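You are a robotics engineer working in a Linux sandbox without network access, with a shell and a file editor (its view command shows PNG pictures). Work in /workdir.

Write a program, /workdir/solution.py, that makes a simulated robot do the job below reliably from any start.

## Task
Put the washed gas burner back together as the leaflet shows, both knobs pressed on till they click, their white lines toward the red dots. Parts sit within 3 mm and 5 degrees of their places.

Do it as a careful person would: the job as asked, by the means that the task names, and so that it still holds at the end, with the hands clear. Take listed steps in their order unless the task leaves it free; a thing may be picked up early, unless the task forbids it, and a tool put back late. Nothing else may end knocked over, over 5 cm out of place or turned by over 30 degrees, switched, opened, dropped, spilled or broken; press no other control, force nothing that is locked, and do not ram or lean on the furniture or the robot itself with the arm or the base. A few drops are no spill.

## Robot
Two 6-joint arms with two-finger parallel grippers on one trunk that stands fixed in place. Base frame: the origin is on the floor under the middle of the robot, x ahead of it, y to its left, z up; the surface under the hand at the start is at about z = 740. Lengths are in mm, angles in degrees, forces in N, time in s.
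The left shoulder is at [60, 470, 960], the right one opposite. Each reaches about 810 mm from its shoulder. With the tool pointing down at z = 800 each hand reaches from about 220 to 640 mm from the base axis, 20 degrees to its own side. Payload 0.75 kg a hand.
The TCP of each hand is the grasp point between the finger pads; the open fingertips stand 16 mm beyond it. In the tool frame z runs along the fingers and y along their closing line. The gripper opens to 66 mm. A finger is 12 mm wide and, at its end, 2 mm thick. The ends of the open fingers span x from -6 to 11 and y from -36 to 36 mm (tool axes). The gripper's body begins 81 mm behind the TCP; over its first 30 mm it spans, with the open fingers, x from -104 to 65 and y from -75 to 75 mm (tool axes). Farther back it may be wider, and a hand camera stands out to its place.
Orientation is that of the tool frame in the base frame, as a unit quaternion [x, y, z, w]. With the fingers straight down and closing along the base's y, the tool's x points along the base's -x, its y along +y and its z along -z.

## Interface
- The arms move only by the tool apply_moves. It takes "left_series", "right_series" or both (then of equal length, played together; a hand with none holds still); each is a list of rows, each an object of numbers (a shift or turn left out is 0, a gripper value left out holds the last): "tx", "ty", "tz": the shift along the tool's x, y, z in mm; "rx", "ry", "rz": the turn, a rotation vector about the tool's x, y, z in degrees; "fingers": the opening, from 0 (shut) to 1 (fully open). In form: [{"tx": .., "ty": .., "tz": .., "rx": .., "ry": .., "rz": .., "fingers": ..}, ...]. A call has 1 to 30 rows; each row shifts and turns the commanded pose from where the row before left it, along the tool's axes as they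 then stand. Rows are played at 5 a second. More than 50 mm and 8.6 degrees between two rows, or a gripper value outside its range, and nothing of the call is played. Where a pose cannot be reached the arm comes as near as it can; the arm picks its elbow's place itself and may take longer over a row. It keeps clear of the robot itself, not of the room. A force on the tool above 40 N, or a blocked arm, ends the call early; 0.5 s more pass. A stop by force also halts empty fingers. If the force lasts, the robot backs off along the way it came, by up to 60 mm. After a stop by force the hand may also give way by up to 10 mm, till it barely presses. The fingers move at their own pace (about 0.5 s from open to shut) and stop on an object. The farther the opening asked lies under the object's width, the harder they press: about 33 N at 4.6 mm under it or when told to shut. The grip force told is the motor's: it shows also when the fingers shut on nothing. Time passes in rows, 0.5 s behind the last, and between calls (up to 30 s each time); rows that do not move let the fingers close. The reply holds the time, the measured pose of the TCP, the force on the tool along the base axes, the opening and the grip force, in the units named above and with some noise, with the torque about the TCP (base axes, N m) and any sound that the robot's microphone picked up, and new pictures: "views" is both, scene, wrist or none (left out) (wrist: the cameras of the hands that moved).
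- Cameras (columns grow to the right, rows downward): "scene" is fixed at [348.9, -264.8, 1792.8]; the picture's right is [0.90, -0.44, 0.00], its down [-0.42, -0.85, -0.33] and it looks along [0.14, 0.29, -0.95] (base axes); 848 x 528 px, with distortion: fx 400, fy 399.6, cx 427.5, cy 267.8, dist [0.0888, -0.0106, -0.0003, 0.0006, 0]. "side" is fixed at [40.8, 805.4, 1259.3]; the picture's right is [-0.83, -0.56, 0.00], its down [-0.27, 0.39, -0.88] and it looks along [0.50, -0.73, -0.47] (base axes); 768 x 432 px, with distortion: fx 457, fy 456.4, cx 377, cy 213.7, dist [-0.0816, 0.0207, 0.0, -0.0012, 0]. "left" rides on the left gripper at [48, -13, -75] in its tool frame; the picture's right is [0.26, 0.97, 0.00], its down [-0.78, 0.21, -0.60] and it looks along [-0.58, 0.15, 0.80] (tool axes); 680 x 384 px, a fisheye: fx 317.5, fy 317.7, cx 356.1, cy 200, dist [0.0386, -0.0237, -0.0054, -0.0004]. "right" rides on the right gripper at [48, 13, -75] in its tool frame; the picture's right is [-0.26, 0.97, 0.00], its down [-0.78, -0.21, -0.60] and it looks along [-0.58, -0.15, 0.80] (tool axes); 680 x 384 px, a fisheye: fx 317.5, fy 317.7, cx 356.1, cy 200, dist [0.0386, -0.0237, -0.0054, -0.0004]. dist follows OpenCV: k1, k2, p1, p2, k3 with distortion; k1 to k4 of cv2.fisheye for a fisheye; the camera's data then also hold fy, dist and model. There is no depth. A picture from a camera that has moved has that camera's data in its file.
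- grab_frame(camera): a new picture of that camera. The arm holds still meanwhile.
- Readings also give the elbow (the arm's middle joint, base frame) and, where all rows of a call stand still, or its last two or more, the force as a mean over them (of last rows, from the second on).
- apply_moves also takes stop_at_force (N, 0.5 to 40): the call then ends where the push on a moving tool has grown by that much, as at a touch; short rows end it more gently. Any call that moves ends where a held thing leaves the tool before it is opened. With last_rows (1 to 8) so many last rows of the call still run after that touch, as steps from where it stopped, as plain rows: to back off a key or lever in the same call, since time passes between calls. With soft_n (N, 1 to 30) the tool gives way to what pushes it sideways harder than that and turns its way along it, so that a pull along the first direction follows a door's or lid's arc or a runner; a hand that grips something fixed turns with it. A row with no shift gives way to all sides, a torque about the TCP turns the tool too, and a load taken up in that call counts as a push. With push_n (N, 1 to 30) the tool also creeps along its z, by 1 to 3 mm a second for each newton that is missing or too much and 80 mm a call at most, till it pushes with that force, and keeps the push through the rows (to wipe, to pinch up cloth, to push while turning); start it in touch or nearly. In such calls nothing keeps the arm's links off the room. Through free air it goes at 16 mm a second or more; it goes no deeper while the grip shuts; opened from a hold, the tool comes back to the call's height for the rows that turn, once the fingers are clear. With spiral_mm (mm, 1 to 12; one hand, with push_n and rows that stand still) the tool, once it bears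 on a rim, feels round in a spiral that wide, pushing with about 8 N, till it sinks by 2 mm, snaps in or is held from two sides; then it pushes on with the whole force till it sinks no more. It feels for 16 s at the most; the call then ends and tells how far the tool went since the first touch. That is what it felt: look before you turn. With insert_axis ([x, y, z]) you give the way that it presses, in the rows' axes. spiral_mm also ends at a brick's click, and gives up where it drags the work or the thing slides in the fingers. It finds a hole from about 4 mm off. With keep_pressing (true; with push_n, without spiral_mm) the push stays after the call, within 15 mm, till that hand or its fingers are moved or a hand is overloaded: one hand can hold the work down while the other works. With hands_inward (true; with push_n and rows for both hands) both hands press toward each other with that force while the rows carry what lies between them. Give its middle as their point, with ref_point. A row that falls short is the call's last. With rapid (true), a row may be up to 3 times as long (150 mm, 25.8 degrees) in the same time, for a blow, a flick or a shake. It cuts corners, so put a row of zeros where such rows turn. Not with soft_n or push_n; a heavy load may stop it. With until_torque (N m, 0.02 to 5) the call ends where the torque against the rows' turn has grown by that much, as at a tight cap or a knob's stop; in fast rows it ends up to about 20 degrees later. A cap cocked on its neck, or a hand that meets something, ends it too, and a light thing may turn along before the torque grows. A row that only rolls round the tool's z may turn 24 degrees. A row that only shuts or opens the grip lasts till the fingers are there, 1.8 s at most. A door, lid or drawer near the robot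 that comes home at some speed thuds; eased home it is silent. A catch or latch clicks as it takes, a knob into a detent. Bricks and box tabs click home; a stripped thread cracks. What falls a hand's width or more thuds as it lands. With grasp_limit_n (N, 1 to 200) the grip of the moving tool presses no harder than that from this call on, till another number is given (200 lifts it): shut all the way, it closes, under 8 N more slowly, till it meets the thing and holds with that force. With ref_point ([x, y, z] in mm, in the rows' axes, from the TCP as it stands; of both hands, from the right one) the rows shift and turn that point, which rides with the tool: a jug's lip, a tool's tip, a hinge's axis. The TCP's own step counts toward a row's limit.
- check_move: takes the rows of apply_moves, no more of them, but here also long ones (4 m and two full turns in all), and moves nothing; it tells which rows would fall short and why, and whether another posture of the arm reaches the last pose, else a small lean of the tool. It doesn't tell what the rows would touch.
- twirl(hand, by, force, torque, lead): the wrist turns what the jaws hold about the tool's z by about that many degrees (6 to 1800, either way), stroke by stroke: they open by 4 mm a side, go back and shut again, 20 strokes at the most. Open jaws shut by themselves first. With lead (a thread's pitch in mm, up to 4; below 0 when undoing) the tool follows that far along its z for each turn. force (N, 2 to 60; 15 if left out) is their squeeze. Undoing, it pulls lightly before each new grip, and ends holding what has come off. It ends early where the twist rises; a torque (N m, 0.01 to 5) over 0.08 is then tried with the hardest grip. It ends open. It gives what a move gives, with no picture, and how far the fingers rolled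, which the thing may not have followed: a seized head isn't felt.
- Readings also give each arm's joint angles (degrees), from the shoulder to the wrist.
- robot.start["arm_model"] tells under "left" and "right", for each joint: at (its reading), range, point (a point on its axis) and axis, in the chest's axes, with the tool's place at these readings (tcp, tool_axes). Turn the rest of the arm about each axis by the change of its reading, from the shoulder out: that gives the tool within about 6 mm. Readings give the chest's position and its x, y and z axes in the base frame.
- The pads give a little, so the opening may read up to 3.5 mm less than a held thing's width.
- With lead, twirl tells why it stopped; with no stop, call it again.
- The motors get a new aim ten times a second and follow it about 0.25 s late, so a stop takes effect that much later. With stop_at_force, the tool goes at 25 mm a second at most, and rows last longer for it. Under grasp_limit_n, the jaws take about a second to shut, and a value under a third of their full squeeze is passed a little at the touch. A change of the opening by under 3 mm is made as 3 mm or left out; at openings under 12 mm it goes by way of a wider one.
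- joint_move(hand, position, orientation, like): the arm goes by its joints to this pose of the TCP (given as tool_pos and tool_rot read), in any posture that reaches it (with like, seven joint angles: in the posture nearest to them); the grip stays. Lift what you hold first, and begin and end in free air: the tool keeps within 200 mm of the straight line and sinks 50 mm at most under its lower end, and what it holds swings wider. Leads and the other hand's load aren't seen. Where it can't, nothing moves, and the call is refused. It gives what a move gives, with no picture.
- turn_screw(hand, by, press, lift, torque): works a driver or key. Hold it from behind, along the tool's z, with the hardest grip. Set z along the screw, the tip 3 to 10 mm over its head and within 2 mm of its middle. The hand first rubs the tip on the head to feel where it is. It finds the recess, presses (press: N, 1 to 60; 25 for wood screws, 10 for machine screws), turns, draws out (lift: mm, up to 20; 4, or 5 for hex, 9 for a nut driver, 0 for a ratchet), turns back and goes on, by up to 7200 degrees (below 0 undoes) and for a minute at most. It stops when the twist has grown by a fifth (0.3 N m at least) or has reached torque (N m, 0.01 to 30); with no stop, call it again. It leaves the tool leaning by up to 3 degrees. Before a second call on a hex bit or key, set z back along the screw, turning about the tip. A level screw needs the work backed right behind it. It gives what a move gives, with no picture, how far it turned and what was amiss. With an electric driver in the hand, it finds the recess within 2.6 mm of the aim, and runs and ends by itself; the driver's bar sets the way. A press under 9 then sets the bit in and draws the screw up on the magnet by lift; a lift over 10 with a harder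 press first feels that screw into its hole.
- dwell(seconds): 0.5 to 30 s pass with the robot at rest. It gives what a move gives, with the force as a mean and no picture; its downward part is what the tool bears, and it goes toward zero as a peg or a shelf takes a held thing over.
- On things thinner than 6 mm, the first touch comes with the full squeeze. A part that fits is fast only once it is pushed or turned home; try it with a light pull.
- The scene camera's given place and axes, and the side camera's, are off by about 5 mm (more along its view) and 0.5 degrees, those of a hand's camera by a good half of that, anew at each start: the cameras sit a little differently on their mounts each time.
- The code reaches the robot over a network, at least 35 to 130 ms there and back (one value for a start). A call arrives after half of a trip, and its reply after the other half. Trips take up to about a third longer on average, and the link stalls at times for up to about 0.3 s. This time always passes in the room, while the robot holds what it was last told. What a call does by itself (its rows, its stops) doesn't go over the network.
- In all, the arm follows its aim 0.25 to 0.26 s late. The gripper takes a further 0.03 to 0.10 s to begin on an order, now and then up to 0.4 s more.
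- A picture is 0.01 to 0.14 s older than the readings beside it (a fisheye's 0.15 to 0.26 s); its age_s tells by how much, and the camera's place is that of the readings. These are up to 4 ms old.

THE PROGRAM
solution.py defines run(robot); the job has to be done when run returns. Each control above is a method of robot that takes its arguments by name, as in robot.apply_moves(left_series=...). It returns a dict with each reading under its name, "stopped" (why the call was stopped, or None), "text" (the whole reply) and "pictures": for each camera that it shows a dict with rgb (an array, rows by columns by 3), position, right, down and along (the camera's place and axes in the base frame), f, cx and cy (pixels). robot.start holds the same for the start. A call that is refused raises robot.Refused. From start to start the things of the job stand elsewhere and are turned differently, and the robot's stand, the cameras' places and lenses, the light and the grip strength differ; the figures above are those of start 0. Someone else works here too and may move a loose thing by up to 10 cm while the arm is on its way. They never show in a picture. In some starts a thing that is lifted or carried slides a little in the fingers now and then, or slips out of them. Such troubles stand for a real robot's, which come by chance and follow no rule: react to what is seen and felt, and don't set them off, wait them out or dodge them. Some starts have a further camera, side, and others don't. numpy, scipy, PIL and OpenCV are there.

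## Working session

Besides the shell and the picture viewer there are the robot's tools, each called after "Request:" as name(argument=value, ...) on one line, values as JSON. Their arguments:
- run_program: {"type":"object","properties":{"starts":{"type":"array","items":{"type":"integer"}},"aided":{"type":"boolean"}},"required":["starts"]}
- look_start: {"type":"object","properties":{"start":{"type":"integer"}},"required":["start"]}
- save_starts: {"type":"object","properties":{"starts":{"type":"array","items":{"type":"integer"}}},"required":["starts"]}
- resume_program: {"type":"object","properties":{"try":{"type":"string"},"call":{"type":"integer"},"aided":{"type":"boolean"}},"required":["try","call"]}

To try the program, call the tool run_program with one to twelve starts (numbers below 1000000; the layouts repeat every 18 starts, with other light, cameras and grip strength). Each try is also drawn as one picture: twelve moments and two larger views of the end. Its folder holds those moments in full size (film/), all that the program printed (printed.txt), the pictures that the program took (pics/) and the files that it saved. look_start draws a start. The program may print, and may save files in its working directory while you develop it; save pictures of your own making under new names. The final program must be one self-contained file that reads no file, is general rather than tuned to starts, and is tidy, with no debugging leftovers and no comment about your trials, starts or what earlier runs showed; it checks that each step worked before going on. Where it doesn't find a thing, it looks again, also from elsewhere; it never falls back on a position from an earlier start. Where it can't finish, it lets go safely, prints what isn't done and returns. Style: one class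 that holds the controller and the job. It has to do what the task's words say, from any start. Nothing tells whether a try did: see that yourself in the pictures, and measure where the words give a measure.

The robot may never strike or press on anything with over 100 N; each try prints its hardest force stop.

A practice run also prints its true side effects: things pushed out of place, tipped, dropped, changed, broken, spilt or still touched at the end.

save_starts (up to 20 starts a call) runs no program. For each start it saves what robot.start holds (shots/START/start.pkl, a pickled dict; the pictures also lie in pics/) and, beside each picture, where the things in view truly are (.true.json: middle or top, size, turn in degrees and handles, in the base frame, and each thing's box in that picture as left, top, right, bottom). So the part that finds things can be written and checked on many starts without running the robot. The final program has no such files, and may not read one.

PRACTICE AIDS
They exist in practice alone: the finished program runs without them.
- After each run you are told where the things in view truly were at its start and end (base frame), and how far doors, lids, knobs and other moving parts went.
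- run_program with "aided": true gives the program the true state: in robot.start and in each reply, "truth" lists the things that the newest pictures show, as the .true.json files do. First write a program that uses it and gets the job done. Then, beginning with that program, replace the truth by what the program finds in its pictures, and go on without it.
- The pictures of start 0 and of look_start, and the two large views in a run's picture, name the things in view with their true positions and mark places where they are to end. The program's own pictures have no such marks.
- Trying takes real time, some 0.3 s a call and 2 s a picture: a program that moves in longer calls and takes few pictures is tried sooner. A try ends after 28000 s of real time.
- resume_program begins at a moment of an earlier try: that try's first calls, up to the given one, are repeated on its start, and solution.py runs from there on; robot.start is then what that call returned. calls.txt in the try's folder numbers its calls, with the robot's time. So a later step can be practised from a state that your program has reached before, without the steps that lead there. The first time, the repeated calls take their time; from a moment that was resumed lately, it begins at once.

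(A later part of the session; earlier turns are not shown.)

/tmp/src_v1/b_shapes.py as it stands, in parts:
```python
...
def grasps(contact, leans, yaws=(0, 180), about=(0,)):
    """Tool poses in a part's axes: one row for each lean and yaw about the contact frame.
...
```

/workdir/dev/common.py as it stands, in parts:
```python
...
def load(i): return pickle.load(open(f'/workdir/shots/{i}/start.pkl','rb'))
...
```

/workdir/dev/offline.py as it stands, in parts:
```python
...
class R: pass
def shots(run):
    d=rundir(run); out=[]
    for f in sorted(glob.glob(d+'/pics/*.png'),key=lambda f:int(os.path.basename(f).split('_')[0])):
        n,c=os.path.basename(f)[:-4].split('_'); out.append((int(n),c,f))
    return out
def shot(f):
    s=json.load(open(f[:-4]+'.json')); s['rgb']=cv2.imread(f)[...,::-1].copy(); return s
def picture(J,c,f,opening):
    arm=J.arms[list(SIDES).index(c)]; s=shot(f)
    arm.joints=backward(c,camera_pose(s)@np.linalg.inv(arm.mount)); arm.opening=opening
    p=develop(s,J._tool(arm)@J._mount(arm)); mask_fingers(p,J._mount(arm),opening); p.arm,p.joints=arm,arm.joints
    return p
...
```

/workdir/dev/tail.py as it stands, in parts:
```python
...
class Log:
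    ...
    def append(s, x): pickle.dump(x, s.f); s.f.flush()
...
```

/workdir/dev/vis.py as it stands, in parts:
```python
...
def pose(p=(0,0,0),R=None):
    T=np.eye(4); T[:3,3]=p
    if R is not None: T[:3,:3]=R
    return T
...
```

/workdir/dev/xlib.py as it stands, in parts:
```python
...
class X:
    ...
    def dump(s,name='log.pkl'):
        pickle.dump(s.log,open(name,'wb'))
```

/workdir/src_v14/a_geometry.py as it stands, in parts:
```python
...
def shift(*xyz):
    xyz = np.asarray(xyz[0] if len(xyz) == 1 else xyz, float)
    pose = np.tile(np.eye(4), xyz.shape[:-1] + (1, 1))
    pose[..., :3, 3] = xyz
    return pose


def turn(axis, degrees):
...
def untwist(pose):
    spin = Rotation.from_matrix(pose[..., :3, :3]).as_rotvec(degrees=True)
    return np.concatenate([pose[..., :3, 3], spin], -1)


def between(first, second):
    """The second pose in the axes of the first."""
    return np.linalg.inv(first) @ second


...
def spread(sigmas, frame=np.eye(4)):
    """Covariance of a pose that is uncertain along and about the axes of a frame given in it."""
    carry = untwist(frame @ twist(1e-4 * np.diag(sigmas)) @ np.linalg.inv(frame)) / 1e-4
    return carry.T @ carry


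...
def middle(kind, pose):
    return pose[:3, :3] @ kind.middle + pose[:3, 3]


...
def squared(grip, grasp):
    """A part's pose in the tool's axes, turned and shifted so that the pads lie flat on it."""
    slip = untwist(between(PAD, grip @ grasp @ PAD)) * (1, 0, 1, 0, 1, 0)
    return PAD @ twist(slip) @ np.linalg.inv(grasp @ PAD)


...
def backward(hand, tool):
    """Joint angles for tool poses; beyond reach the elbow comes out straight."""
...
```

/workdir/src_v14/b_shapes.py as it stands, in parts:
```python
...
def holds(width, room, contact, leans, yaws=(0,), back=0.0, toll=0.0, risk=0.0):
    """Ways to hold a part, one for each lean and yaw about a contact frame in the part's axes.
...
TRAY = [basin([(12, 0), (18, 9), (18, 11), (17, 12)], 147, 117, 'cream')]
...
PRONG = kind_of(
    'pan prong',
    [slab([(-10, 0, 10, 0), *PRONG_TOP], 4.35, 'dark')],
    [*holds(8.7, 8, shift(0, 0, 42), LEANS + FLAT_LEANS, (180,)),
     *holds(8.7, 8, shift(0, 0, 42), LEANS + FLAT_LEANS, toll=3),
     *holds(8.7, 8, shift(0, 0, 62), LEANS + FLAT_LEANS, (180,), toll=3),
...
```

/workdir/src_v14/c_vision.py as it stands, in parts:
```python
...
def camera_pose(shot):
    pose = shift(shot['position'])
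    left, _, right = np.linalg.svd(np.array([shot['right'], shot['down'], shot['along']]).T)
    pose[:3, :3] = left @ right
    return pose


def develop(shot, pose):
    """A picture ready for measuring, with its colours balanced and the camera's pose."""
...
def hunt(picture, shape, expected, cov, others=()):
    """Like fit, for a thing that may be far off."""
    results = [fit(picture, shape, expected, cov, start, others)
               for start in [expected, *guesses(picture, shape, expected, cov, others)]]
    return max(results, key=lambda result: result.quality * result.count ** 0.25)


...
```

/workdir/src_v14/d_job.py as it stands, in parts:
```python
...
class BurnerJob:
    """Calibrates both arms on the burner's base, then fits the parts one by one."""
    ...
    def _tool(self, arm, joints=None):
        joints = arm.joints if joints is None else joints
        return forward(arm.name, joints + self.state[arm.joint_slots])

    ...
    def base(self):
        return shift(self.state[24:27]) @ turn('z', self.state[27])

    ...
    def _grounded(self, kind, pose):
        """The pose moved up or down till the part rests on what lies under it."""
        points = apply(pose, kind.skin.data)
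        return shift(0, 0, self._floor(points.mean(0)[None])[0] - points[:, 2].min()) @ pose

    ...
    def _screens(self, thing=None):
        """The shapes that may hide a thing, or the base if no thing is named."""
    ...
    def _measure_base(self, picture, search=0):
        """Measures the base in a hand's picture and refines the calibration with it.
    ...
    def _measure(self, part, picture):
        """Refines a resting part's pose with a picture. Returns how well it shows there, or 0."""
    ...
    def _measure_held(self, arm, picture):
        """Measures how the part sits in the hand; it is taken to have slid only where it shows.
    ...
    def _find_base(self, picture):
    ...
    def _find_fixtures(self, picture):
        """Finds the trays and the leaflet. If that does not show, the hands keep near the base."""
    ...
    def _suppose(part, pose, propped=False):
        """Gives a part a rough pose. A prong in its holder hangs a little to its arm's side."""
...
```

View /workdir/v/f.png

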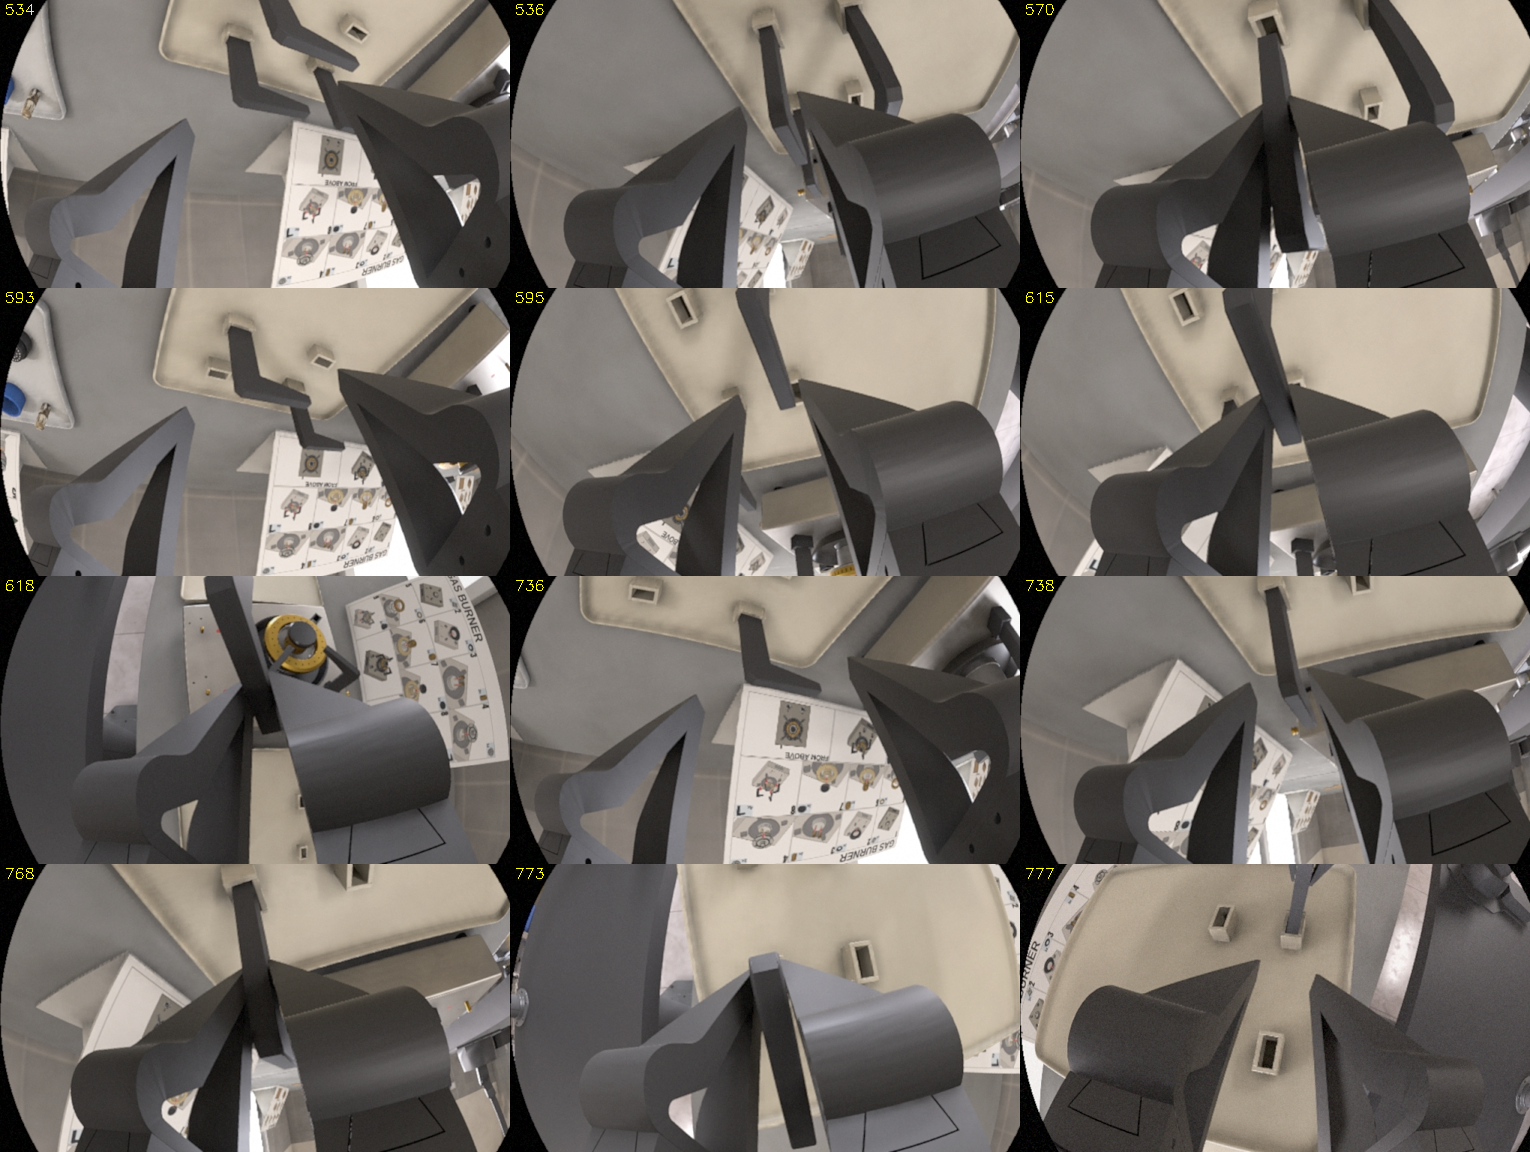

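```bash
cd /workdir && grep -n "HOLDER\|TRAY" src/b_shapes.py && grep -n "PRONG = " -B3 -A22 src/b_shapes.py | grep -v '#D$'; grep -n "def _measure(" -A28 src/d_job.py | grep -v '#D$'; grep -n "def _measure_held" -A62 src/d_job.py | grep -v '#D$'; cat dev/offline.py
```

```text
134:TRAY_FLOOR = 744.0
151:HOLDER = [box(-14, 14, 8.5, 0, 18.5, None)]
152:TRAY = [basin([(12, 0), (18, 9), (18, 11), (17, 12)], 147, 117, 'cream')]
153:TRAY_RIM = [*(box(x - 3, x + 3, 135, 11, 13, None) for x in (-162, 162)),
217-             (-10.01, 73.43, -10, 92.2), (-56, 80.7, -56, 89.6)]
218-PRONG_ARM = shift(-10, 0, 82.8) @ turn('y', 2.9)
219-PRONG_FACES = turn('x', [90, -90]) @ shift(0, 0, 5.3)   # to take it when it lies flat
220:PRONG = kind_of(
221-    'pan prong',
222-    [slab([(-10, 0, 10, 0), *PRONG_TOP], 4.35, 'dark')],
223-    [*holds(8.7, 8, shift(0, 0, 42), LEANS + FLAT_LEANS, (180,)),
224-     *holds(8.7, 8, shift(0, 0, 42), LEANS + FLAT_LEANS, toll=3),
225-     *holds(8.7, 8, shift(0, 0, 62), LEANS + FLAT_LEANS, (180,), toll=3),
226-     *holds(8.7, 8, shift(-1, 0, 81), LEANS + FLAT_LEANS, (0, 180), toll=18, risk=3),
227-     *holds(8.7, 8, shift(-38, 0, 85), LEANS + FLAT_LEANS, (0, 180), toll=NEVER, risk=3),
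228-     *holds(8.7, 8, shift(0, 0, 10), UPWARD_LEANS, (0, 180), toll=NEVER),
229-     *holds(20, 7, shift(0, 0, 40), EDGE_LEANS + FLAT_LEANS, (90, 270), toll=1),
230-     *holds(20, 7, shift(0, 0, 33), (38, *EDGE_LEANS, *FLAT_LEANS), (90, 270), toll=2),
231-     *holds(20, 7, shift(0, 0, 58), FLAT_LEANS, (90, 270), toll=4),
232-     *(way for z, face in product((8, 20, 33, 46, 59), PRONG_FACES)
233-       for way in holds(20, 4.5, shift(0, 0, z) @ face, FEW_LEANS, (90, 270), toll=9,
234-                        risk=10 - z / 20)),
235-     *(way for x, face in product((12, 24, 36), PRONG_FACES)
236-       for way in holds(18.8 - 0.215 * x, 4.5, PRONG_ARM @ shift(-x, 0, 0) @ face, FEW_LEANS,
237-                        (0, 180), toll=NEVER, risk=11 + x / 10))],
238-    entry=17.4, guided=12, spins=[0], turns=range(-102, -77, 6), hug=3,
239-    falls=[*turn('x', [90, -90, 0, 45, -45]) @ turn('y', -60.3), *turn('y', [90, 183.2])],
240-    marks=[slab([(-10, 19, 10, 19), *PRONG_TOP], 4.35, 'dark')])
241-
242-KNOB_LINE = [box(0.2, 12.8, 1.6, 24, 24.15, 'white')]
478:    def _measure(self, part, picture):
479-        """Refines a resting part's pose with a picture. Returns how well it shows there, or 0."""
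480-        cov = part.cov + spread([1.5, 1.5, 0.5, 0.2, 0.2, 1], level_axes(part.kind, part.pose))
481-        result = hunt(picture, part.kind.shape, part.pose, cov, self._screens(part))
483-        if result.quality < 0.5 or result.count < 20:
484-            return 0
485-        self._adopt(part, result, picture)
486-        if self._blind(part) and tilt(part.pose) < 30:
487-            return 0
488-        share = result.count / len(outline(picture, part.kind.shape, part.pose).points)
489-        return result.quality * min(0.4 + 0.7 * share, 1)
490-
491-    def _measure_held(self, arm, picture):
492-        """Measures how the part sits in the hand; it is taken to have slid only where it shows.
493-
494-        It may have sunk by its weight, been pushed up by its seat, or swung between the pads.
495-        """
496-        part, tool = arm.held, self._tool(arm)
497-        kind, screens = part.kind, self._screens(part)
498-        row, column = divmod(part.grasp, len(kind.spins))
499-        expected = tool @ squared(part.grip, kind.grasps[row, column])
500-        pad = between(expected, tool @ PAD)
501-        sway = 3 if kind in (BOWL, RING) or part.hold.risk > 5 else 0.5
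502-        aside = unit(np.cross(DOWN, tool[:3, 1]))
503-        ways = np.c_[[np.cross(tool[:3, 1], aside), aside] @ expected[:3, :3], np.zeros((2, 3))]
504-        steady = spread([1, 0.4, 1, sway, 1.5, sway], pad)
505-        slid = spread([1.5, 0.4, 1.5, sway, 3, sway], pad) + 16 * np.outer(ways[0], ways[0])
506-        swung = spread([5, 0.5, 5, 2 * sway, 15, 2 * sway], pad) + 3 * slid
491:    def _measure_held(self, arm, picture):
492-        """Measures how the part sits in the hand; it is taken to have slid only where it shows.
493-
494-        It may have sunk by its weight, been pushed up by its seat, or swung between the pads.
495-        """
496-        part, tool = arm.held, self._tool(arm)
497-        kind, screens = part.kind, self._screens(part)
498-        row, column = divmod(part.grasp, len(kind.spins))
499-        expected = tool @ squared(part.grip, kind.grasps[row, column])
500-        pad = between(expected, tool @ PAD)
501-        sway = 3 if kind in (BOWL, RING) or part.hold.risk > 5 else 0.5
502-        aside = unit(np.cross(DOWN, tool[:3, 1]))
503-        ways = np.c_[[np.cross(tool[:3, 1], aside), aside] @ expected[:3, :3], np.zeros((2, 3))]
504-        steady = spread([1, 0.4, 1, sway, 1.5, sway], pad)
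505-        slid = spread([1.5, 0.4, 1.5, sway, 3, sway], pad) + 16 * np.outer(ways[0], ways[0])
506-        swung = spread([5, 0.5, 5, 2 * sway, 15, 2 * sway], pad) + 3 * slid
507-
508-        def attempt(cov, start=None, reaches=(5, 3, 2, 1.5)):
509-            return fit(picture, kind.shape, expected, cov, start, screens, reaches, folds=True)
510-
511-        def merit(result):
512-            away = untwist(between(expected, result.pose))
513-            surprise = np.sqrt(away @ np.linalg.solve(slid, away) / max(result.count, 1))
514-            shown = min(result.count / max(results[0].count, 1), 1)
515-            return result.support * np.sqrt(shown) - 0.4 * surprise
516-
517-        results = [attempt(steady, None, (2, 1.5)), attempt(steady)]
518-        if max(result.support for result in results) < 0.92:
519-            results += [attempt(slid, start) for start in expected @ twist(SLIDES @ ways)]
520-            results += [attempt(swung, start)
521-                        for start in guesses(picture, kind.shape, expected, swung, screens)]
522-        best = max(results, key=merit)
523-        if kind is KNOB and read_line(picture, best.pose, screens) is None:
524-            starts = expected @ pad @ turn('y', np.arange(-60, 61, 10)) @ np.linalg.inv(pad)
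525-            lined = [result for result in (attempt(swung, start) for start in starts)
526-                     if result.support > 0.7
527-                     and read_line(picture, result.pose, screens) is not None]
528-            best = max(lined or [best], key=lambda result: result.support)
530-        part.pose, part.cov = tool @ part.grip, steady
531-        if best.support > 0.45 and best.count > 20:
532-            self._adopt(part, best, picture)
533-            part.grip = between(tool, part.pose)
534-            likeness = (part.grip @ kind.grasps[row])[:, :3, :3].trace(0, 1, 2)
535-            part.grasp = row * len(kind.spins) + likeness.argmax()
536-
537-    def _measure_placed(self, part, seat, picture):
538-        """Measures a part that was let go on its seat. Returns whether the picture shows it."""
539-        kind = part.kind
540-        self._measure_base(picture)
541-        place, screens = self.base @ seat, self._screens(part)
542-        if kind is not PRONG:
543-            place = place @ turn('z', heading(between(place, part.pose)))
544-        play = spread([0.8, 0.8, 0.6, 1.5, 2.5, 1] if kind is PRONG else [1, 1, 0.7, 1, 1, 1])
545-        part.pose, part.cov = place @ shift(0, 0, 1.5), spread([4, 4, 5, 5, 5, 5])
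546-        best = hunt(picture, kind.shape, place, play, screens)
548-        astray = hunt(picture, kind.shape, part.pose, part.cov, screens)
549-        if astray.quality > best.quality + 0.15 and astray.count > 0.6 * best.count:
550-            best = astray
552-        shown = best.quality > 0.55 and best.count > 20
553-        if shown:
from replay import *
import lib
class R: pass
def shots(run):
    d=rundir(run); out=[]
    for f in sorted(glob.glob(d+'/pics/*.png'),key=lambda f:int(os.path.basename(f).split('_')[0])):
        n,c=os.path.basename(f)[:-4].split('_'); out.append((int(n),c,f))
    return out
def shot(f):
    s=json.load(open(f[:-4]+'.json')); s['rgb']=cv2.imread(f)[...,::-1].copy(); return s
def picture(J,c,f,opening):
    arm=J.arms[list(SIDES).index(c)]; s=shot(f)
    arm.joints=backward(c,camera_pose(s)@np.linalg.inv(arm.mount)); arm.opening=opening
    p=develop(s,J._tool(arm)@J._mount(arm)); mask_fingers(p,J._mount(arm),opening); p.arm,p.joints=arm,arm.joints
    return p
def calibrated(run,start):
    r=R(); r.start=load(start); J=BurnerJob(r); S=[s for s in shots(run) if s[0]>0]
    sc=shot([s for s in S if s[1]=='scene'][0][2]); pic=develop(sc,camera_pose(sc))
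    J._find_base(pic); J._find_fixtures(pic)
    H=[s for s in S if s[1]!='scene']; good={'left':0,'right':0}
    while min(good.values())<7:
        n,c,f=H.pop(0); good[c]+=J._measure_base(picture(J,c,f,66),70 if good[c]<4 else 0) is not None
    return J,H
```

```bash
cd /workdir && grep -n "^def fit" -A75 src/c_vision.py | grep -v '#D$'; grep -n "^def hunt" -A25 src/c_vision.py | grep -v '#D$'; cat dev/replay.py; cat dev/tail.py; ls -d runs/03* | tr '\n' ' '
```

```text
208:def fit(picture, shape, expected, cov, start=None, others=(), reaches=(5, 3, 2, 1.5), folds=False):
209-    """The pose that best agrees both with the picture and with what was expected.
210-
211-    Blur may swell or shrink the whole outline, so that counts for nothing. The quality is the
212-    share of the visible outline that lies on an edge.
213-    """
214-    pose, prior = expected if start is None else start, np.linalg.inv(cov)
215-    for reach in reaches:
216-        samples = outline(picture, shape, pose, 3, others, folds)
217-        uv, motion = flow(picture, pose, samples.points)
218-        keep = pixel(picture.free, uv) > 0
219-        if keep.sum() < 8:
220-            return Record(pose=expected, cov=cov, quality=0.0, support=0.0, count=0)
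221-        samples, uv, motion = subset(samples, keep), uv[keep], motion[keep]
222-        sight = samples.points - between(pose, picture.pose)[:3, 3]
223-        tangents = unit((motion[..., :3] @ np.cross(sight, samples.outward)[..., None])[..., 0])
224-        normals = tangents[:, ::-1] * (1, -1)
225-        rates = (normals[:, None] @ motion)[:, 0]
226-        way = np.sign(np.sum(rates[:, :3] * samples.outward, 1))[:, None]
227-        coarse = np.hypot(1, ROUGHNESS * picture.focal[0] / np.linalg.norm(sight, axis=1))[:, None]
228-        normals, rates = normals * way * coarse, rates * way / coarse
229-        offsets, slopes, suits = nearest_edges(picture, uv, normals, samples.looks, reach)
230-        misses, away, strength = offsets, untwist(between(expected, pose)), slopes * suits
231-        for _ in range(6):
232-            weights = ramp(strength, 0.03, 0.15) / (1 + (misses / (0.3 * reach)) ** 2) ** 2
233-            swell = weights / (weights.sum() + BLUR ** -2)
234-            weighted = (rates - swell @ rates) * weights[:, None]
235-            info = weighted.T @ rates
236-            step = np.linalg.solve(info + prior, weighted.T @ offsets - prior @ away)
237-            misses = offsets - rates @ step
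238-            misses -= swell @ misses
239-        pose = pose @ twist(step)
240-    good = (np.abs(misses) < 1) & (strength > 0.05)
241-    return Record(pose=pose, cov=np.linalg.inv(info + prior), quality=good.mean(), count=len(good),
242-                  support=np.mean((np.abs(misses) < 1) & (slopes > 0.05)),
244-                  info=info, pull=rates.T @ (weights * misses))
245-
246-
247-def match_marks(picture, shape, expected, cov, start, others=()):
248-    """Moves a pose so that each separate mark of the shape lands on its match nearby."""
249-    pose, prior = start, np.linalg.inv(cov)
250-    for span in (14, 7):
251-        samples = outline(picture, shape, pose, 2, others)
252-        uv, motion = flow(picture, pose, samples.points)
253-        normals = 1.5 * unit((motion[..., :3] @ samples.outward[..., None])[..., 0])
254-        moves = np.array(list(product(range(-span, span + 1), repeat=2)))
255-        marks = []
256-        for mesh in set(samples.meshes):
257-            own = (samples.meshes == mesh) & (pixel(picture.free, uv) > 0)
258-            if own.sum() >= 8 and np.linalg.norm(normals[own].mean(0)) < 0.5:
259-                tone, moved = picture.tones[shape[mesh].look], uv[own] + moves[:, None]
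260-                steps = pixel(tone, moved - normals[own]) - pixel(tone, moved + normals[own])
261-                merit = np.clip(steps, -0.3, 0.3).mean(1)
262-                if merit.max() > 0.08:
263-                    marks.append(np.r_[samples.points[own].mean(0), moves[merit.argmax()]])
264-        if len(marks) < 2:
265-            break
266-        centres, moves = np.hsplit(np.array(marks), [3])
267-        seen = flow(picture, pose, centres)[0] + moves
268-        for scale in (10, 8, 6, 4, 3, 2, 2):
269-            uv, motion = flow(picture, pose, centres)
270-            rates = motion.reshape(-1, 6)
271-            weights = np.repeat(1 / (1 + np.sum((seen - uv) ** 2, 1) / scale ** 2), 2)
272-            away = untwist(between(expected, pose))
273-            pull = rates.T @ (weights * (seen - uv).ravel()) - prior @ away
274-            pose = pose @ twist(np.linalg.solve(rates.T @ (rates * weights[:, None]) + prior, pull))
275-    return pose
276-
277-
278-def scan(picture, shape, stances, centre, extent, step, count=4):
279-    """The best places for a shape within a rectangle, as pairs of agreement and pose.
280-
281-    A stance is the shape's pose at x = y = 0, which gives its height and how it is turned.
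282-    """
283-    axes = (np.arange(c - e, c + e + 1, step) for c, e in zip(centre, extent))
331:def hunt(picture, shape, expected, cov, others=()):
332-    """Like fit, for a thing that may be far off."""
333-    results = [fit(picture, shape, expected, cov, start, others)
334-               for start in [expected, *guesses(picture, shape, expected, cov, others)]]
335-    return max(results, key=lambda result: result.quality * result.count ** 0.25)
336-
337-
338-def read_line(picture, pose, others):
339-    """By how much a knob is turned from a pose, going by its white line; None if none shows."""
340-    poses = pose @ turn('z', np.arange(0, 360, 2))
341-    merits = agreement(contrast(picture, outline(picture, KNOB_LINE, pose, 1), poses, 1))
342-    if merits.max() < 0.5:
343-        return None
344-    cov = spread([1, 1, 0.1, 0.1, 0.1, 10])
345-    line = fit(picture, KNOB_LINE, poses[merits.argmax()], cov, None, others, (3, 2, 1.5))
346-    return heading(between(pose, line.pose)) if line.quality > 0.5 else None
from lib import *
import lib
def rlog(name):
    L=runlog(name)
    return L
def thawpics(r):
    r=dict(r); r['pictures']={c:{k:(cv2.imdecode(v,cv2.IMREAD_UNCHANGED) if k=='rgb' and v.ndim<3 else v) for k,v in p.items()} for c,p in (r.get('pictures') or {}).items()}
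    return r
class Done(Exception): pass
class Mock:
    class Refused(Exception): pass
    def __init__(s,L,n=0,stop=None):
        s.L=L; s.n=n; s.start=thawpics(L[0][2]); s.stop=stop or len(L)-1; s.sent=[]
    def __getattr__(s,name):
        def call(**kw):
            if s.n>=s.stop: raise Done('end of log')
            s.n+=1; n,k,r=s.L[s.n]
            if n!=name: raise Done(f'diverged at {s.n}: {name} vs {n}')
            if 'refused' in r: raise s.Refused(r['refused'])
            return thawpics(r)
        return call
KINDS = dict(BOWL=BOWL, TUBE=TUBE, HEAD=HEAD, RING=RING, CROWN=CROWN, CAP=CAP, PRONG=PRONG, KNOB=KNOB)
def thaw(b):
    import io
    class U(pickle.Unpickler):
        def persistent_load(s, n): return KINDS[n]
    return U(io.BytesIO(b)).load()
def rundir(name): return f'/workdir/runs/{name}' if os.path.isdir(f'/workdir/runs/{name}') else sorted(glob.glob(f'/workdir/runs/{name}*'))[-1]
def job(name,check=None,stop=None,verbose=True):
    L=runlog(name); M=Mock(L,stop=stop)
    lib.say=(lambda *a: print(M.n,*[('%.2f'%x if isinstance(x,float) else x) for x in a])) if verbose else (lambda *a:None)
    lib.checkpoint=lambda *a:None
    if check is None: return BurnerJob(M),M
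    n,b=pickle.load(open(rundir(name)+'/check.pkl','rb'))[check]
    J=BurnerJob.__new__(BurnerJob); J.__dict__.update(thaw(b)); J.robot=M; M.n=n
    return J,M
def commands(L):
    """True commanded joints after each call, from the rows."""
    cmd={h:None for h in SHOULDERS}; out=[]
    rd=lambda r,h: np.array(r[h+'_joint angles'])[[0,1,3,4,5,6]]*JOINT_SIGNS[h]
    for h in cmd: cmd[h]=forward(h,rd(L[0][2],h))
    for i,(n,k,r) in enumerate(L):
        if 'refused' in r: continue
        if n=='joint_move':
            T=shift(k['position']); T[:3,:3]=Rotation.from_quat(k['orientation']).as_matrix(); cmd[k['hand']]=T
            out.append((i,k['hand'],backward(k['hand'],T)[None],rd(r,k['hand']),r))
        if n=='apply_moves':
            for h in cmd:
                if h+'_series' in k:
                    Q=[backward(h,cmd[h])]
                    for row in k[h+'_series']:
                        cmd[h]=cmd[h]@twist([row.get(a,0) for a in ROW]); Q.append(backward(h,cmd[h]))
                    out.append((i,h,np.array(Q),rd(r,h),r))
    return out
FITS=[]
_fit=lib.fit
def spy(M):
    def f(picture,shape,expected,cov,start=None,others=(),reaches=(5,3,2,1.5),**k):
        r=_fit(picture,shape,expected,cov,start,others,reaches,**k); FITS.append((M.n,picture,shape,expected,r)); return r
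    lib.fit=f
def sheet(calls,z=1,crop=None,cols=2,name='f',gamma=0.7,expected=True):
    ims=[]
    for n in calls:
        F=[f for f in FITS if f[0]==n]
        if not F: continue
        im=show(F[0][1],[f[4] for f in F],z,gamma)
        if expected:
            for f in F: overlay(im,f[1],f[2],f[3],z,(255,255,0))
        if crop: im=im[crop[1]*z:crop[3]*z,crop[0]*z:crop[2]*z].copy()
        cv2.putText(im,str(n),(4,14),0,0.5,(255,255,255),1); ims.append(im)
    save(name,tile(ims,cols))
def resumed(name,stop=None,verbose=True):
    """Job as it stood at the start of a resumed try."""
    import re,base64,zlib
    src=open(rundir(name)+'/solution.py').read(); L=runlog(name)
    m=re.search(r"b64decode\(b'([^']*)'",src)
    if not m:
        J,M=job(name,stop=stop,verbose=verbose); spy(M); return J,M
    n=int(re.search(r'robot.n = (\d+)',src).group(1)); L=[L[0]]*n+L
    M=Mock(L,n,stop)
    lib.say=(lambda *a: print(M.n,*[('%.2f'%x if isinstance(x,float) else x) for x in a])) if verbose else (lambda *a:None)
    lib.checkpoint=lambda *a:None
    J=BurnerJob.__new__(BurnerJob); J.__dict__.update(thaw(zlib.decompress(base64.b64decode(m.group(1))))); J.robot=M; spy(M)
    return J,M
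def play(f,*a):
    try: f(*a)
    except (Done,Setback) as e: print('ended:',repr(e))
def replay_body(run,stop=None):
    import re
    J,M=resumed(run,stop)
    src=open(rundir(run)+'/solution.py').read()
    body=src[src.index('job.robot = robot; robot.n'):].split('\n',1)[1]
    import textwrap
    g=dict(vars(lib)); g.update(job=J,robot=M,say=lib.say,checkpoint=lambda *a:None)
    play(exec,textwrap.dedent(body),g)
    return J,M
def fromcheck(run,check,stop,verbose=False):
    J,M=job(run,check,stop=stop,verbose=verbose); spy(M)
    play(J._assemble)
    return J,M
HELD=[]
def spy_held():
    orig=BurnerJob._measure_held
    def f(self,arm,picture):
        before=self._tool(arm)@arm.held.grip
        orig(self,arm,picture); HELD.append((self.robot.n,picture,arm.held.kind,before,arm.held.pose.copy(),self._tool(arm),self.base,arm.held.grasp,self._screens(arm.held)))
    BurnerJob._measure_held=f
def heldsheet(calls,z=2,crop=(200,0,540,330),cols=2):
    ims=[]
    for n in calls:
        h=[h for h in HELD if h[0]==n][0]
        im=show(h[1],[],z); overlay(im,h[1],h[2].shape,h[3],z,(255,255,0)); overlay(im,h[1],h[2].shape,h[4],z,(0,255,0)); overlay(im,h[1],BASE,h[6],z,(255,0,0))
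        if crop: im=im[crop[1]*z:crop[3]*z,crop[0]*z:crop[2]*z].copy()
        cv2.putText(im,str(n),(4,14),0,0.5,(255,255,255),1); ims.append(im)
    save('f',tile(ims,cols))
def with_drops(run):
    """Makes _pick repeat the harness's deliberate drops of that run."""
    import re
    marks={int(l.split()[0]) for l in open(rundir(run)+'/notes.txt') if 'TESTDROP' in l}
    orig=getattr(BurnerJob,'_pick0',BurnerJob._pick); BurnerJob._pick0=orig
    def f(self,part,move):
        orig(self,part,move); arm=move.arm
        if arm.held and self.robot.n+1 in marks:
            self._play(arm,[],None,1); arm.command=arm.joints+lags(arm.name,arm.joints)[0]
            arm.held,part.dropped,part.known=None,True,False
            self._play(arm,[],part.hold.width+16,rest=3); part.pose=self._grounded(part.kind,part.pose)
            raise Setback('test drop')
    BurnerJob._pick=f
_fromcheck=fromcheck
def fromcheck(run,check,stop,verbose=False):
    with_drops(run); return _fromcheck(run,check,stop,verbose)
import pickle, time, traceback, os
np.set_printoptions(precision=2, suppress=True, linewidth=200)
NOTES = open('notes.txt', 'w', buffering=1) if os.path.basename(os.getcwd()) != 'workdir' else None
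LIMIT = 900
class Log:
    def __init__(s): s.f = open('log.pks', 'wb')
    def append(s, x): pickle.dump(x, s.f); s.f.flush()
class Proxy:
    def __init__(s, robot):
        s._t = None; s._r = robot; s.start = robot.start; s.Refused = robot.Refused; s.log = Log(); s.n = 0; s.clock = 0
        s._keep('start', None, robot.start)
    def _keep(s, name, kw, r):
        r = dict(r)
        r['pictures'] = {c: {k: (cv2.imencode('.png', v)[1] if k == 'rgb' else v) for k, v in p.items()} for c, p in (r.get('pictures') or {}).items()}
        s.log.append((name, kw, r)); s.clock = r.get('clock', s.clock); s.truth = r.get("truth") if r["pictures"] else getattr(s, "_t", None); s._t = s.truth
    def __getattr__(s, name):
        def call(**kw):
            s.n += 1
            if s.clock > LIMIT: raise TimeoutError('dev limit')
            try:
                r = getattr(s._r, name)(**kw)
            except s.Refused as e:
                s.log.append((name, kw, {'refused': str(e)})); say('REFUSED', name, e); raise
            s._keep(name, kw, r)
            ex = [l for l in r['text'].split('\n') if l and not l.split(':')[0].startswith(('left_', 'right_', 'left joints allow', 'right joints allow', 'chest', 'clock', 'truth', 'taken', 'stops so far'))]
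            if ex: say('   !!', ex)
            return r
        return call
PROXY = None
def say(*a):
    NOTES.write('%4d %5.0f ' % (PROXY.n, PROXY.clock) + ' '.join(('%.2f' % x if isinstance(x, float) else str(x)) for x in a) + '\n')
def checkpoint(job, name):
    d = {k: v for k, v in vars(job).items() if k != 'robot'}; d['pass_tables'] = {}
    CHECK[name] = (PROXY.n, freeze(d)); say('checkpoint', name)
CHECK = {}
KINDS = dict(BOWL=BOWL, TUBE=TUBE, HEAD=HEAD, RING=RING, CROWN=CROWN, CAP=CAP, PRONG=PRONG, KNOB=KNOB)
def freeze(d):
    import io
    class P(pickle.Pickler):
        def persistent_id(s, o):
            for n, k in KINDS.items():
                if o is k: return n
    f = io.BytesIO(); P(f).dump(d); return f.getvalue()
def thaw(b):
    import io
    class U(pickle.Unpickler):
        def persistent_load(s, n): return KINDS[n]
    return U(io.BytesIO(b)).load()
plain_run = run
main = plain_run
def run(robot):
    global PROXY
    PROXY = Proxy(robot)
    try:
        main(PROXY)
    except Exception:
        say(traceback.format_exc()); print(traceback.format_exc()[-700:])
    finally:
        pickle.dump(CHECK, open('check.pkl', 'wb')); say('cpu', time.process_time())
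runs/030_start1003 runs/030_start1036 runs/030_start1100 runs/030_start1104 runs/030_start1107 runs/030_start1115 runs/032_start1115 runs/032_start1118 runs/032_start1125 runs/032_start1132 runs/033_start2000 runs/033_start2001 runs/033_start2002 runs/033_start2003 runs/033_start2004 runs/033_start2005 runs/033_start2006 runs/033_start2007 runs/033_start2008 runs/033_start2009 runs/035_start2000 runs/035_start2007 runs/036_start2010 runs/036_start2011 runs/036_start2012 runs/036_start2013 runs/036_start2014 runs/036_start2015 runs/036_start2016 runs/036_start2017 runs/036_start2018 runs/036_start2025 runs/038_start2000 runs/038_start2010 runs/038_start2011 runs/038_start2013 runs/038_start2015 runs/038_start2016 runs/039_start2000 runs/039_start2010 runs/039_start2011 runs/039_start2013 runs/039_start2015 runs/039_start2016 
```

Request:
save_starts(starts=[2023])

```text
shots/2023: start.pkl, pics/000_scene.true.json, pics/000_right.true.json, pics/000_left.true.json, pics/000_side.true.json
```

Request:
save_starts(starts=[2033,2034,2019,2020,2021,2022,2024,2026,2027,2010,2011,2012,2013,2014,2017,2018,2025])

```text
shots/2033: start.pkl, pics/000_scene.true.json, pics/000_right.true.json, pics/000_left.true.json, pics/000_side.true.json
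shots/2034: start.pkl, pics/000_scene.true.json, pics/000_right.true.json, pics/000_left.true.json, pics/000_side.true.json
shots/2019: start.pkl, pics/000_scene.true.json, pics/000_right.true.json, pics/000_left.true.json, pics/000_side.true.json
shots/2020: start.pkl, pics/000_scene.true.json, pics/000_right.true.json, pics/000_left.true.json, pics/000_side.true.json
shots/2021: start.pkl, pics/000_scene.true.json, pics/000_right.true.json, pics/000_left.true.json, pics/000_side.true.json
shots/2022: start.pkl, pics/000_scene.true.json, pics/000_right.true.json, pics/000_left.true.json, pics/000_side.true.json
shots/2024: start.pkl, pics/000_scene.true.json, pics/000_right.true.json, pics/000_left.true.json, pics/000_side.true.json
shots/2026: start.pkl, pics/000_scene.true.json, pics/000_right.true.json, pics/000_left.true.json, pics/000_side.true.json
shots/2027: start.pkl, pics/000_scene.true.json, pics/000_right.true.json, pics/000_left.true.json, pics/000_side.true.json
shots/2010: start.pkl, pics/000_scene.true.json, pics/000_right.true.json, pics/000_left.true.json, pics/000_side.true.json
shots/2011: start.pkl, pics/000_scene.true.json, pics/000_right.true.json, pics/000_left.true.json, pics/000_side.true.json
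shots/2012: start.pkl, pics/000_scene.true.json, pics/000_right.true.json, pics/000_left.true.json, pics/000_side.true.json
shots/2013: start.pkl, pics/000_scene.true.json, pics/000_right.true.json, pics/000_left.true.json, pics/000_side.true.json
shots/2014: start.pkl, pics/000_scene.true.json, pics/000_right.true.json, pics/000_left.true.json, pics/000_side.true.json
shots/2017: start.pkl, pics/000_scene.true.json, pics/000_right.true.json, pics/000_left.true.json, pics/000_side.true.json
shots/2018: start.pkl, pics/000_scene.true.json, pics/000_right.true.json, pics/000_left.true.json, pics/000_side.true.json
shots/2025: start.pkl, pics/000_scene.true.json, pics/000_right.true.json, pics/000_left.true.json, pics/000_side.true.json
```

```bash
cd /workdir && grep -n "^def spread" -A10 src/a_geometry.py; grep -n "^def guesses" -A28 src/c_vision.py; grep -n "def _find_fixtures" -A62 src/d_job.py | grep -v '#D$'; grep -n "^def holds" -A14 src/b_shapes.py; grep -n "^def mask_fingers" -A22 src/c_vision.py; python dev/build.py dev >/dev/null; cp dev/final_v14.py solution.py; cat dev/x
```

```text
57:def spread(sigmas, frame=np.eye(4)):
58-    """Covariance of a pose that is uncertain along and about the axes of a frame given in it."""
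59-    carry = untwist(frame @ twist(1e-4 * np.diag(sigmas)) @ np.linalg.inv(frame)) / 1e-4
60-    return carry.T @ carry
61-
62-
63-def unit(vectors):
64-    return vectors / (np.linalg.norm(vectors, axis=-1, keepdims=True) + 1e-12)
65-
66-
67-def ramp(value, low, high):
315:def guesses(picture, shape, expected, cov, others=()):
316-    """The three of many poses drawn by cov at which a shape stands out best in the picture."""
317-    random = np.random.default_rng(0)
318-    draws = random.multivariate_normal(np.zeros(6), cov, 3000)
319-    samples = outline(picture, shape, expected, 2, others)
320-    samples = subset(samples, np.s_[::len(samples.points) // 150 + 1])
321-    size = np.ptp(shape[0].points, axis=0).max()
322-    for share, kept in ((0.35, 60), (0.15, 60), (0, 3)):
323-        contrasts = contrast(picture, samples, expected @ twist(draws), 0.5 + share * size / 8)
324-        draws = draws[np.argsort(-agreement(contrasts))[:kept]]
325-        if share:
326-            scatter = random.multivariate_normal(np.zeros(6), cov, 25 * kept)
327-            draws = np.repeat(draws, 25, 0) + share * scatter
328-    return expected @ twist(draws)
329-
330-
331-def hunt(picture, shape, expected, cov, others=()):
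332-    """Like fit, for a thing that may be far off."""
333-    results = [fit(picture, shape, expected, cov, start, others)
334-               for start in [expected, *guesses(picture, shape, expected, cov, others)]]
335-    return max(results, key=lambda result: result.quality * result.count ** 0.25)
336-
337-
338-def read_line(picture, pose, others):
339-    """By how much a knob is turned from a pose, going by its white line; None if none shows."""
340-    poses = pose @ turn('z', np.arange(0, 360, 2))
341-    merits = agreement(contrast(picture, outline(picture, KNOB_LINE, pose, 1), poses, 1))
342-    if merits.max() < 0.5:
343-        return None
589:    def _find_fixtures(self, picture):
590-        """Finds the trays and the leaflet. If that does not show, the hands keep near the base."""
591-        x, y = self.state[24:26]
592-        stances = shift(0, 0, TABLE) @ turn('z', np.arange(-15, 16, 3))
593-        self.trays = []
594-        for side in (1, -1):
595-            _, pose = best_place(picture, TRAY, stances, (x - 20, y + side * 310), (130, 120), 5)
596-            self.trays.append(fit(picture, TRAY, pose, spread([8, 8, 0.1, 0.1, 0.1, 2]),
597-                                  others=[(BASE_BODY, self.base)]).pose)
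598-        stances = shift(0, 0, TABLE + 2) @ turn('z', np.arange(-24, 25, 3))
599-        merit, pose = best_place(picture, LEAFLET, stances, (x + 230, y), (80, 200), 8)
600-        self.leaflet = pose if merit > 0.4 else shift(x + 190, y, TABLE)
601-
602-    def _sightings(self, part, picture, centre, extent, count):
603-        """Likely poses of a part within a rectangle, best first; known things are passed over."""
604-        kind, places = part.kind, []
605-        for other in self.parts:
606-            if other.known and other is not part:
607-                picture = without(picture, apply(other.pose, other.kind.points))
608-        for level in (TRAY_FLOOR, PLATE)[:1 + part.dropped]:
609-            for stances in [kind.upright, *kind.fallen * part.dropped]:
610-                shape = kind.marks if stances is kind.upright else kind.shape
611-                found = scan(picture, shape, shift(0, 0, level) @ stances, centre, extent, 3, 9)
612-                places += [(merit, level, pose) for merit, pose in found]
613-        poses = [self._grounded(kind, pose)
614-                 for _, level, pose in sorted(places, key=lambda place: -place[0])
615-                 if abs(self._floor(middle(kind, pose)[None])[0] - level) < 10
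616-                 and self._vacant(part, pose)]
617-        return poses[:count]
618-
619-    def _vacant(self, part, pose):
620-        """Whether a part could be at a pose: nothing else is there but what may seat it."""
621-        others = [other for other in self.parts if other is not part and other.known
622-                  and (other.seat is None or other.kind is part.kind or part.kind in KEYED)]
623-        taken = [(apply(self.base, GAS_INLET[0].points).mean(0), 45),
624-                 *((middle(other.kind, other.pose), 15) for other in others)]
625-        spot = middle(part.kind, pose)
626-        return (spot[1] > min(self.state[25], 0) - 545
627-                and all(np.linalg.norm((spot - at)[:2]) > room for at, room in taken))
628-
629-    def _survey(self, picture):
630-        """Takes a first guess at each part's place from the scene camera."""
631-        for kind, count, tray in STOCK:
632-            centre = self.trays[tray][:2, 3] + (50, 0)
633-            for _ in range(count):
634-                part = Record(kind=kind, tray=tray, seat=None, known=True, dropped=False,
635-                              touched=False, inspected=False, clicked=False, line_seen=False,
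636-                              jarred=False, spurned=np.zeros((2, kind.grasps.size // 16)))
637-                poses = self._sightings(part, picture, centre, (230, 200), 1)
638-                self._suppose(part, poses[0] if poses else self.trays[tray])
639-                part.home = part.pose
640-                self.parts.append(part)
641-
642-    @staticmethod
643-    def _suppose(part, pose, propped=False):
644-        """Gives a part a rough pose. A prong in its holder hangs a little to its arm's side."""
645-        sigmas = [5, 5, 0.7, 0.3, 0.3, 8]
646-        if propped:
647-            pose, sigmas = shift(0, 0, 5) @ pose, [5, 5, 6, 10, 10, 10]
648-        elif part.kind is PRONG and tilt(pose) < 1:
649-            pose, sigmas = pose @ shift(0, 0, 0.4) @ turn('y', -2.3), [5, 5, 0.7, 1, 1, 8]
650-        elif part.kind is CAP or tilt(pose) > 1:
651-            sigmas = [5, 5, 0.7, 2, 2, 8]
95:def holds(width, room, contact, leans, yaws=(0,), back=0.0, toll=0.0, risk=0.0):
96-    """Ways to hold a part, one for each lean and yaw about a contact frame in the part's axes.
97-
98-    The room is left beside the part as the fingers come, and a shallow hold stays back from the
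99-    contact. The risk counts against taking the part so, and the toll against fitting it so.
100-    """
101-    return [Record(width=width, opening=width + 2 * room, toll=toll, risk=risk,
102-                   tool=contact @ pointing(yaw, lean) @ shift(0, 0, -back) @ np.linalg.inv(PAD))
103-            for yaw in yaws for lean in leans]
104-
105-
106-def kind_of(name, shape, ways, entry, guided, falls, release=-2, spins=range(0, 360, 15),
107-            marks=None, turns=(0,), hug=0):
108-    """A kind of part.
109-
68:def mask_fingers(picture, mount, opening):
69-    """Takes what the fingers cover out of a hand's picture."""
70-    covered = np.zeros_like(picture.free)
71-    levels = np.union1d(FINGER[:, 0], np.arange(-70, 16, 14))
72-    sections = np.array([np.interp(levels, FINGER[:, 0], column) for column in FINGER.T]).T
73-    for side, k, part in product((1, -1), range(len(levels) - 1), range(4)):
74-        corners = [(x, side * (opening / 2 + y0 + (y1 - y0) * share / 4), z)
75-                   for z, x0, x1, y0, y1 in sections[k:k + 2]
76-                   for x, share in product((x0, x1), (part, part + 1))]
77-        uv = project(picture, apply(np.linalg.inv(mount), np.array(corners)))
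78-        cv2.fillConvexPoly(covered, cv2.convexHull(np.round(uv).astype(np.int32)), 1)
79-    picture.free[cv2.dilate(covered, np.ones((7, 7), np.uint8)) > 0] = 0
80-
81-
82-def without(picture, points):
83-    """A copy of a picture with that taken out which these closely set points cover."""
84-    local, free = apply(np.linalg.inv(picture.pose), points), picture.free.copy()
85-    local = local[local[:, 2] > 20]
86-    radii = 3.5 * picture.focal[0] / np.linalg.norm(local, axis=1) + 1.5
87-    for (u, v), radius in zip(project(picture, local), radii):
88-        cv2.circle(free, (round(u), round(v)), int(radius), 0, -1)
89-    return Record(**{**vars(picture), 'free': free})
90-
#!/bin/bash
cd /workdir/dev; { echo "from replay import *"; cat; } > /workdir/dev/_x.py; python _x.py "$@"
```

```bash
cd /workdir && cat > dev/t_tray.py <<'E'
from offline import *
import sys,time
lib.say=lambda *a:None
out=[]
for run in sys.argv[1:]:
    start=int(run.split('start')[1]); t0=time.time()
    r=R(); r.start=load(start); J=BurnerJob(r); S=[s for s in shots(run) if s[0]>0]
    sc=shot([s for s in S if s[1]=='scene'][0][2]); pic=develop(sc,camera_pose(sc))
    J._find_base(pic); J._find_fixtures(pic); seen=J.base
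    H=[s for s in S if s[1]=='right']; good=0
    while good<7:
        n,c,f=H.pop(0); good+=J._measure_base(picture(J,c,f,66),70 if good<4 else 0) is not None
    fix=J.base@np.linalg.inv(seen); J.trays=[fix@t for t in J.trays]; J.leaflet=fix@J.leaflet
    T=json.load(open(f'/workdir/shots/{start}/pics/000_scene.true.json')); T=T if isinstance(T,list) else list(T.values())[0]
    tray=J.trays[1]; J.parts=[]
    for x,y in product((55,115),(60,-40)):
        p=Record(kind=PRONG,tray=1,seat=None,known=True,dropped=False,touched=False,line_seen=False)
        J._suppose(p,J._grounded(PRONG,tray@shift(x,y-10*0,0)@turn('z',-90)@shift(-PRONG.middle[0],0,0))); p.home=p.pose; J.parts.append(p)
    arm=J.arms[1]; tools=[]
    for n,c,f in H:
        s=json.load(open(f[:-4]+'.json')); tools.append(J._tool(arm,backward(c,camera_pose(s)@np.linalg.inv(arm.mount))))
    G=PRONG.grasps.reshape(-1,4,4)
    for k in range(2,len(H)):
        low=shift(0,0,-35)@tools[k]
        if np.linalg.norm((tools[k]-tools[k-1])[:3,3])>75: continue
        d=np.array([untwist(between(p.pose@G,low)) for p in J.parts]); e=np.linalg.norm(d[...,:3],axis=2)+2*np.linalg.norm(d[...,3:],axis=2)
        i,g=np.unravel_index(e.argmin(),e.shape)
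        if e.min()>26 or J.parts[i].touched: continue
        part=J.parts[i]; hold=PRONG.holds[g]
        w=picture(J,'right',H[k-2][2],66)
        res=hunt(w,TRAY,J.trays[1],spread([10,10,.3,.1,.1,1.5]),J._screens(TRAY))
        if res.quality>.65 and res.count>70: J.trays[1]=res.pose
        J._measure(part,w)
        a=picture(J,'right',H[k-1][2],hold.opening); qa=J._measure(part,a); stood=part.pose
        e=untwist(between(part.pose@G,low)); g=(np.linalg.norm(e[:,:3],axis=1)+2*np.linalg.norm(e[:,3:],axis=1)).argmin(); hold=PRONG.holds[g]
        b=picture(J,'right',H[k][2],hold.width-1)
        part.grip=squared(between(low,stood),G[g]); part.grasp,part.hold,part.touched,arm.held=g,hold,True,part
        J._measure_held(arm,b); arm.held=None
        a.arm=b.arm=None
        out.append(dict(run=run,n=H[k][0],a=a,b=b,tray=J.trays[1],stood=stood,pose=part.pose,g=g,screens=J._screens(TRAY),mine=J._screens(part)))
        print(run,H[k][0],i,g,'%.2f'%qa,np.round(untwist(between(stood,part.pose)),1),flush=True)
        part.known=False
    print(' t',round(time.time()-t0))
    pickle.dump(out,open(f'/workdir/dev/tray_{sys.argv[1][-4:]}.pkl','wb'))
E
cd dev && (OMP_NUM_THREADS=1 timeout 100 python t_tray.py 040_start2023 2>&1 | tail -12)
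```

```text
040_start2023 471 0 186 0.47 [ 4.  -1.5 31.1 -0.9 -0.5  0.1]
040_start2023 570 3 7 0.72 [ 1.5 -0.6 31.6 -0.1  1.   0.1]
040_start2023 615 1 125 0.91 [ 4.  -2.5 32.3 -0.6 -0.  -0.3]
040_start2023 768 2 8 0.81 [ 3.2 -2.6 22.   0.2  2.   0.5]
 t 7
```

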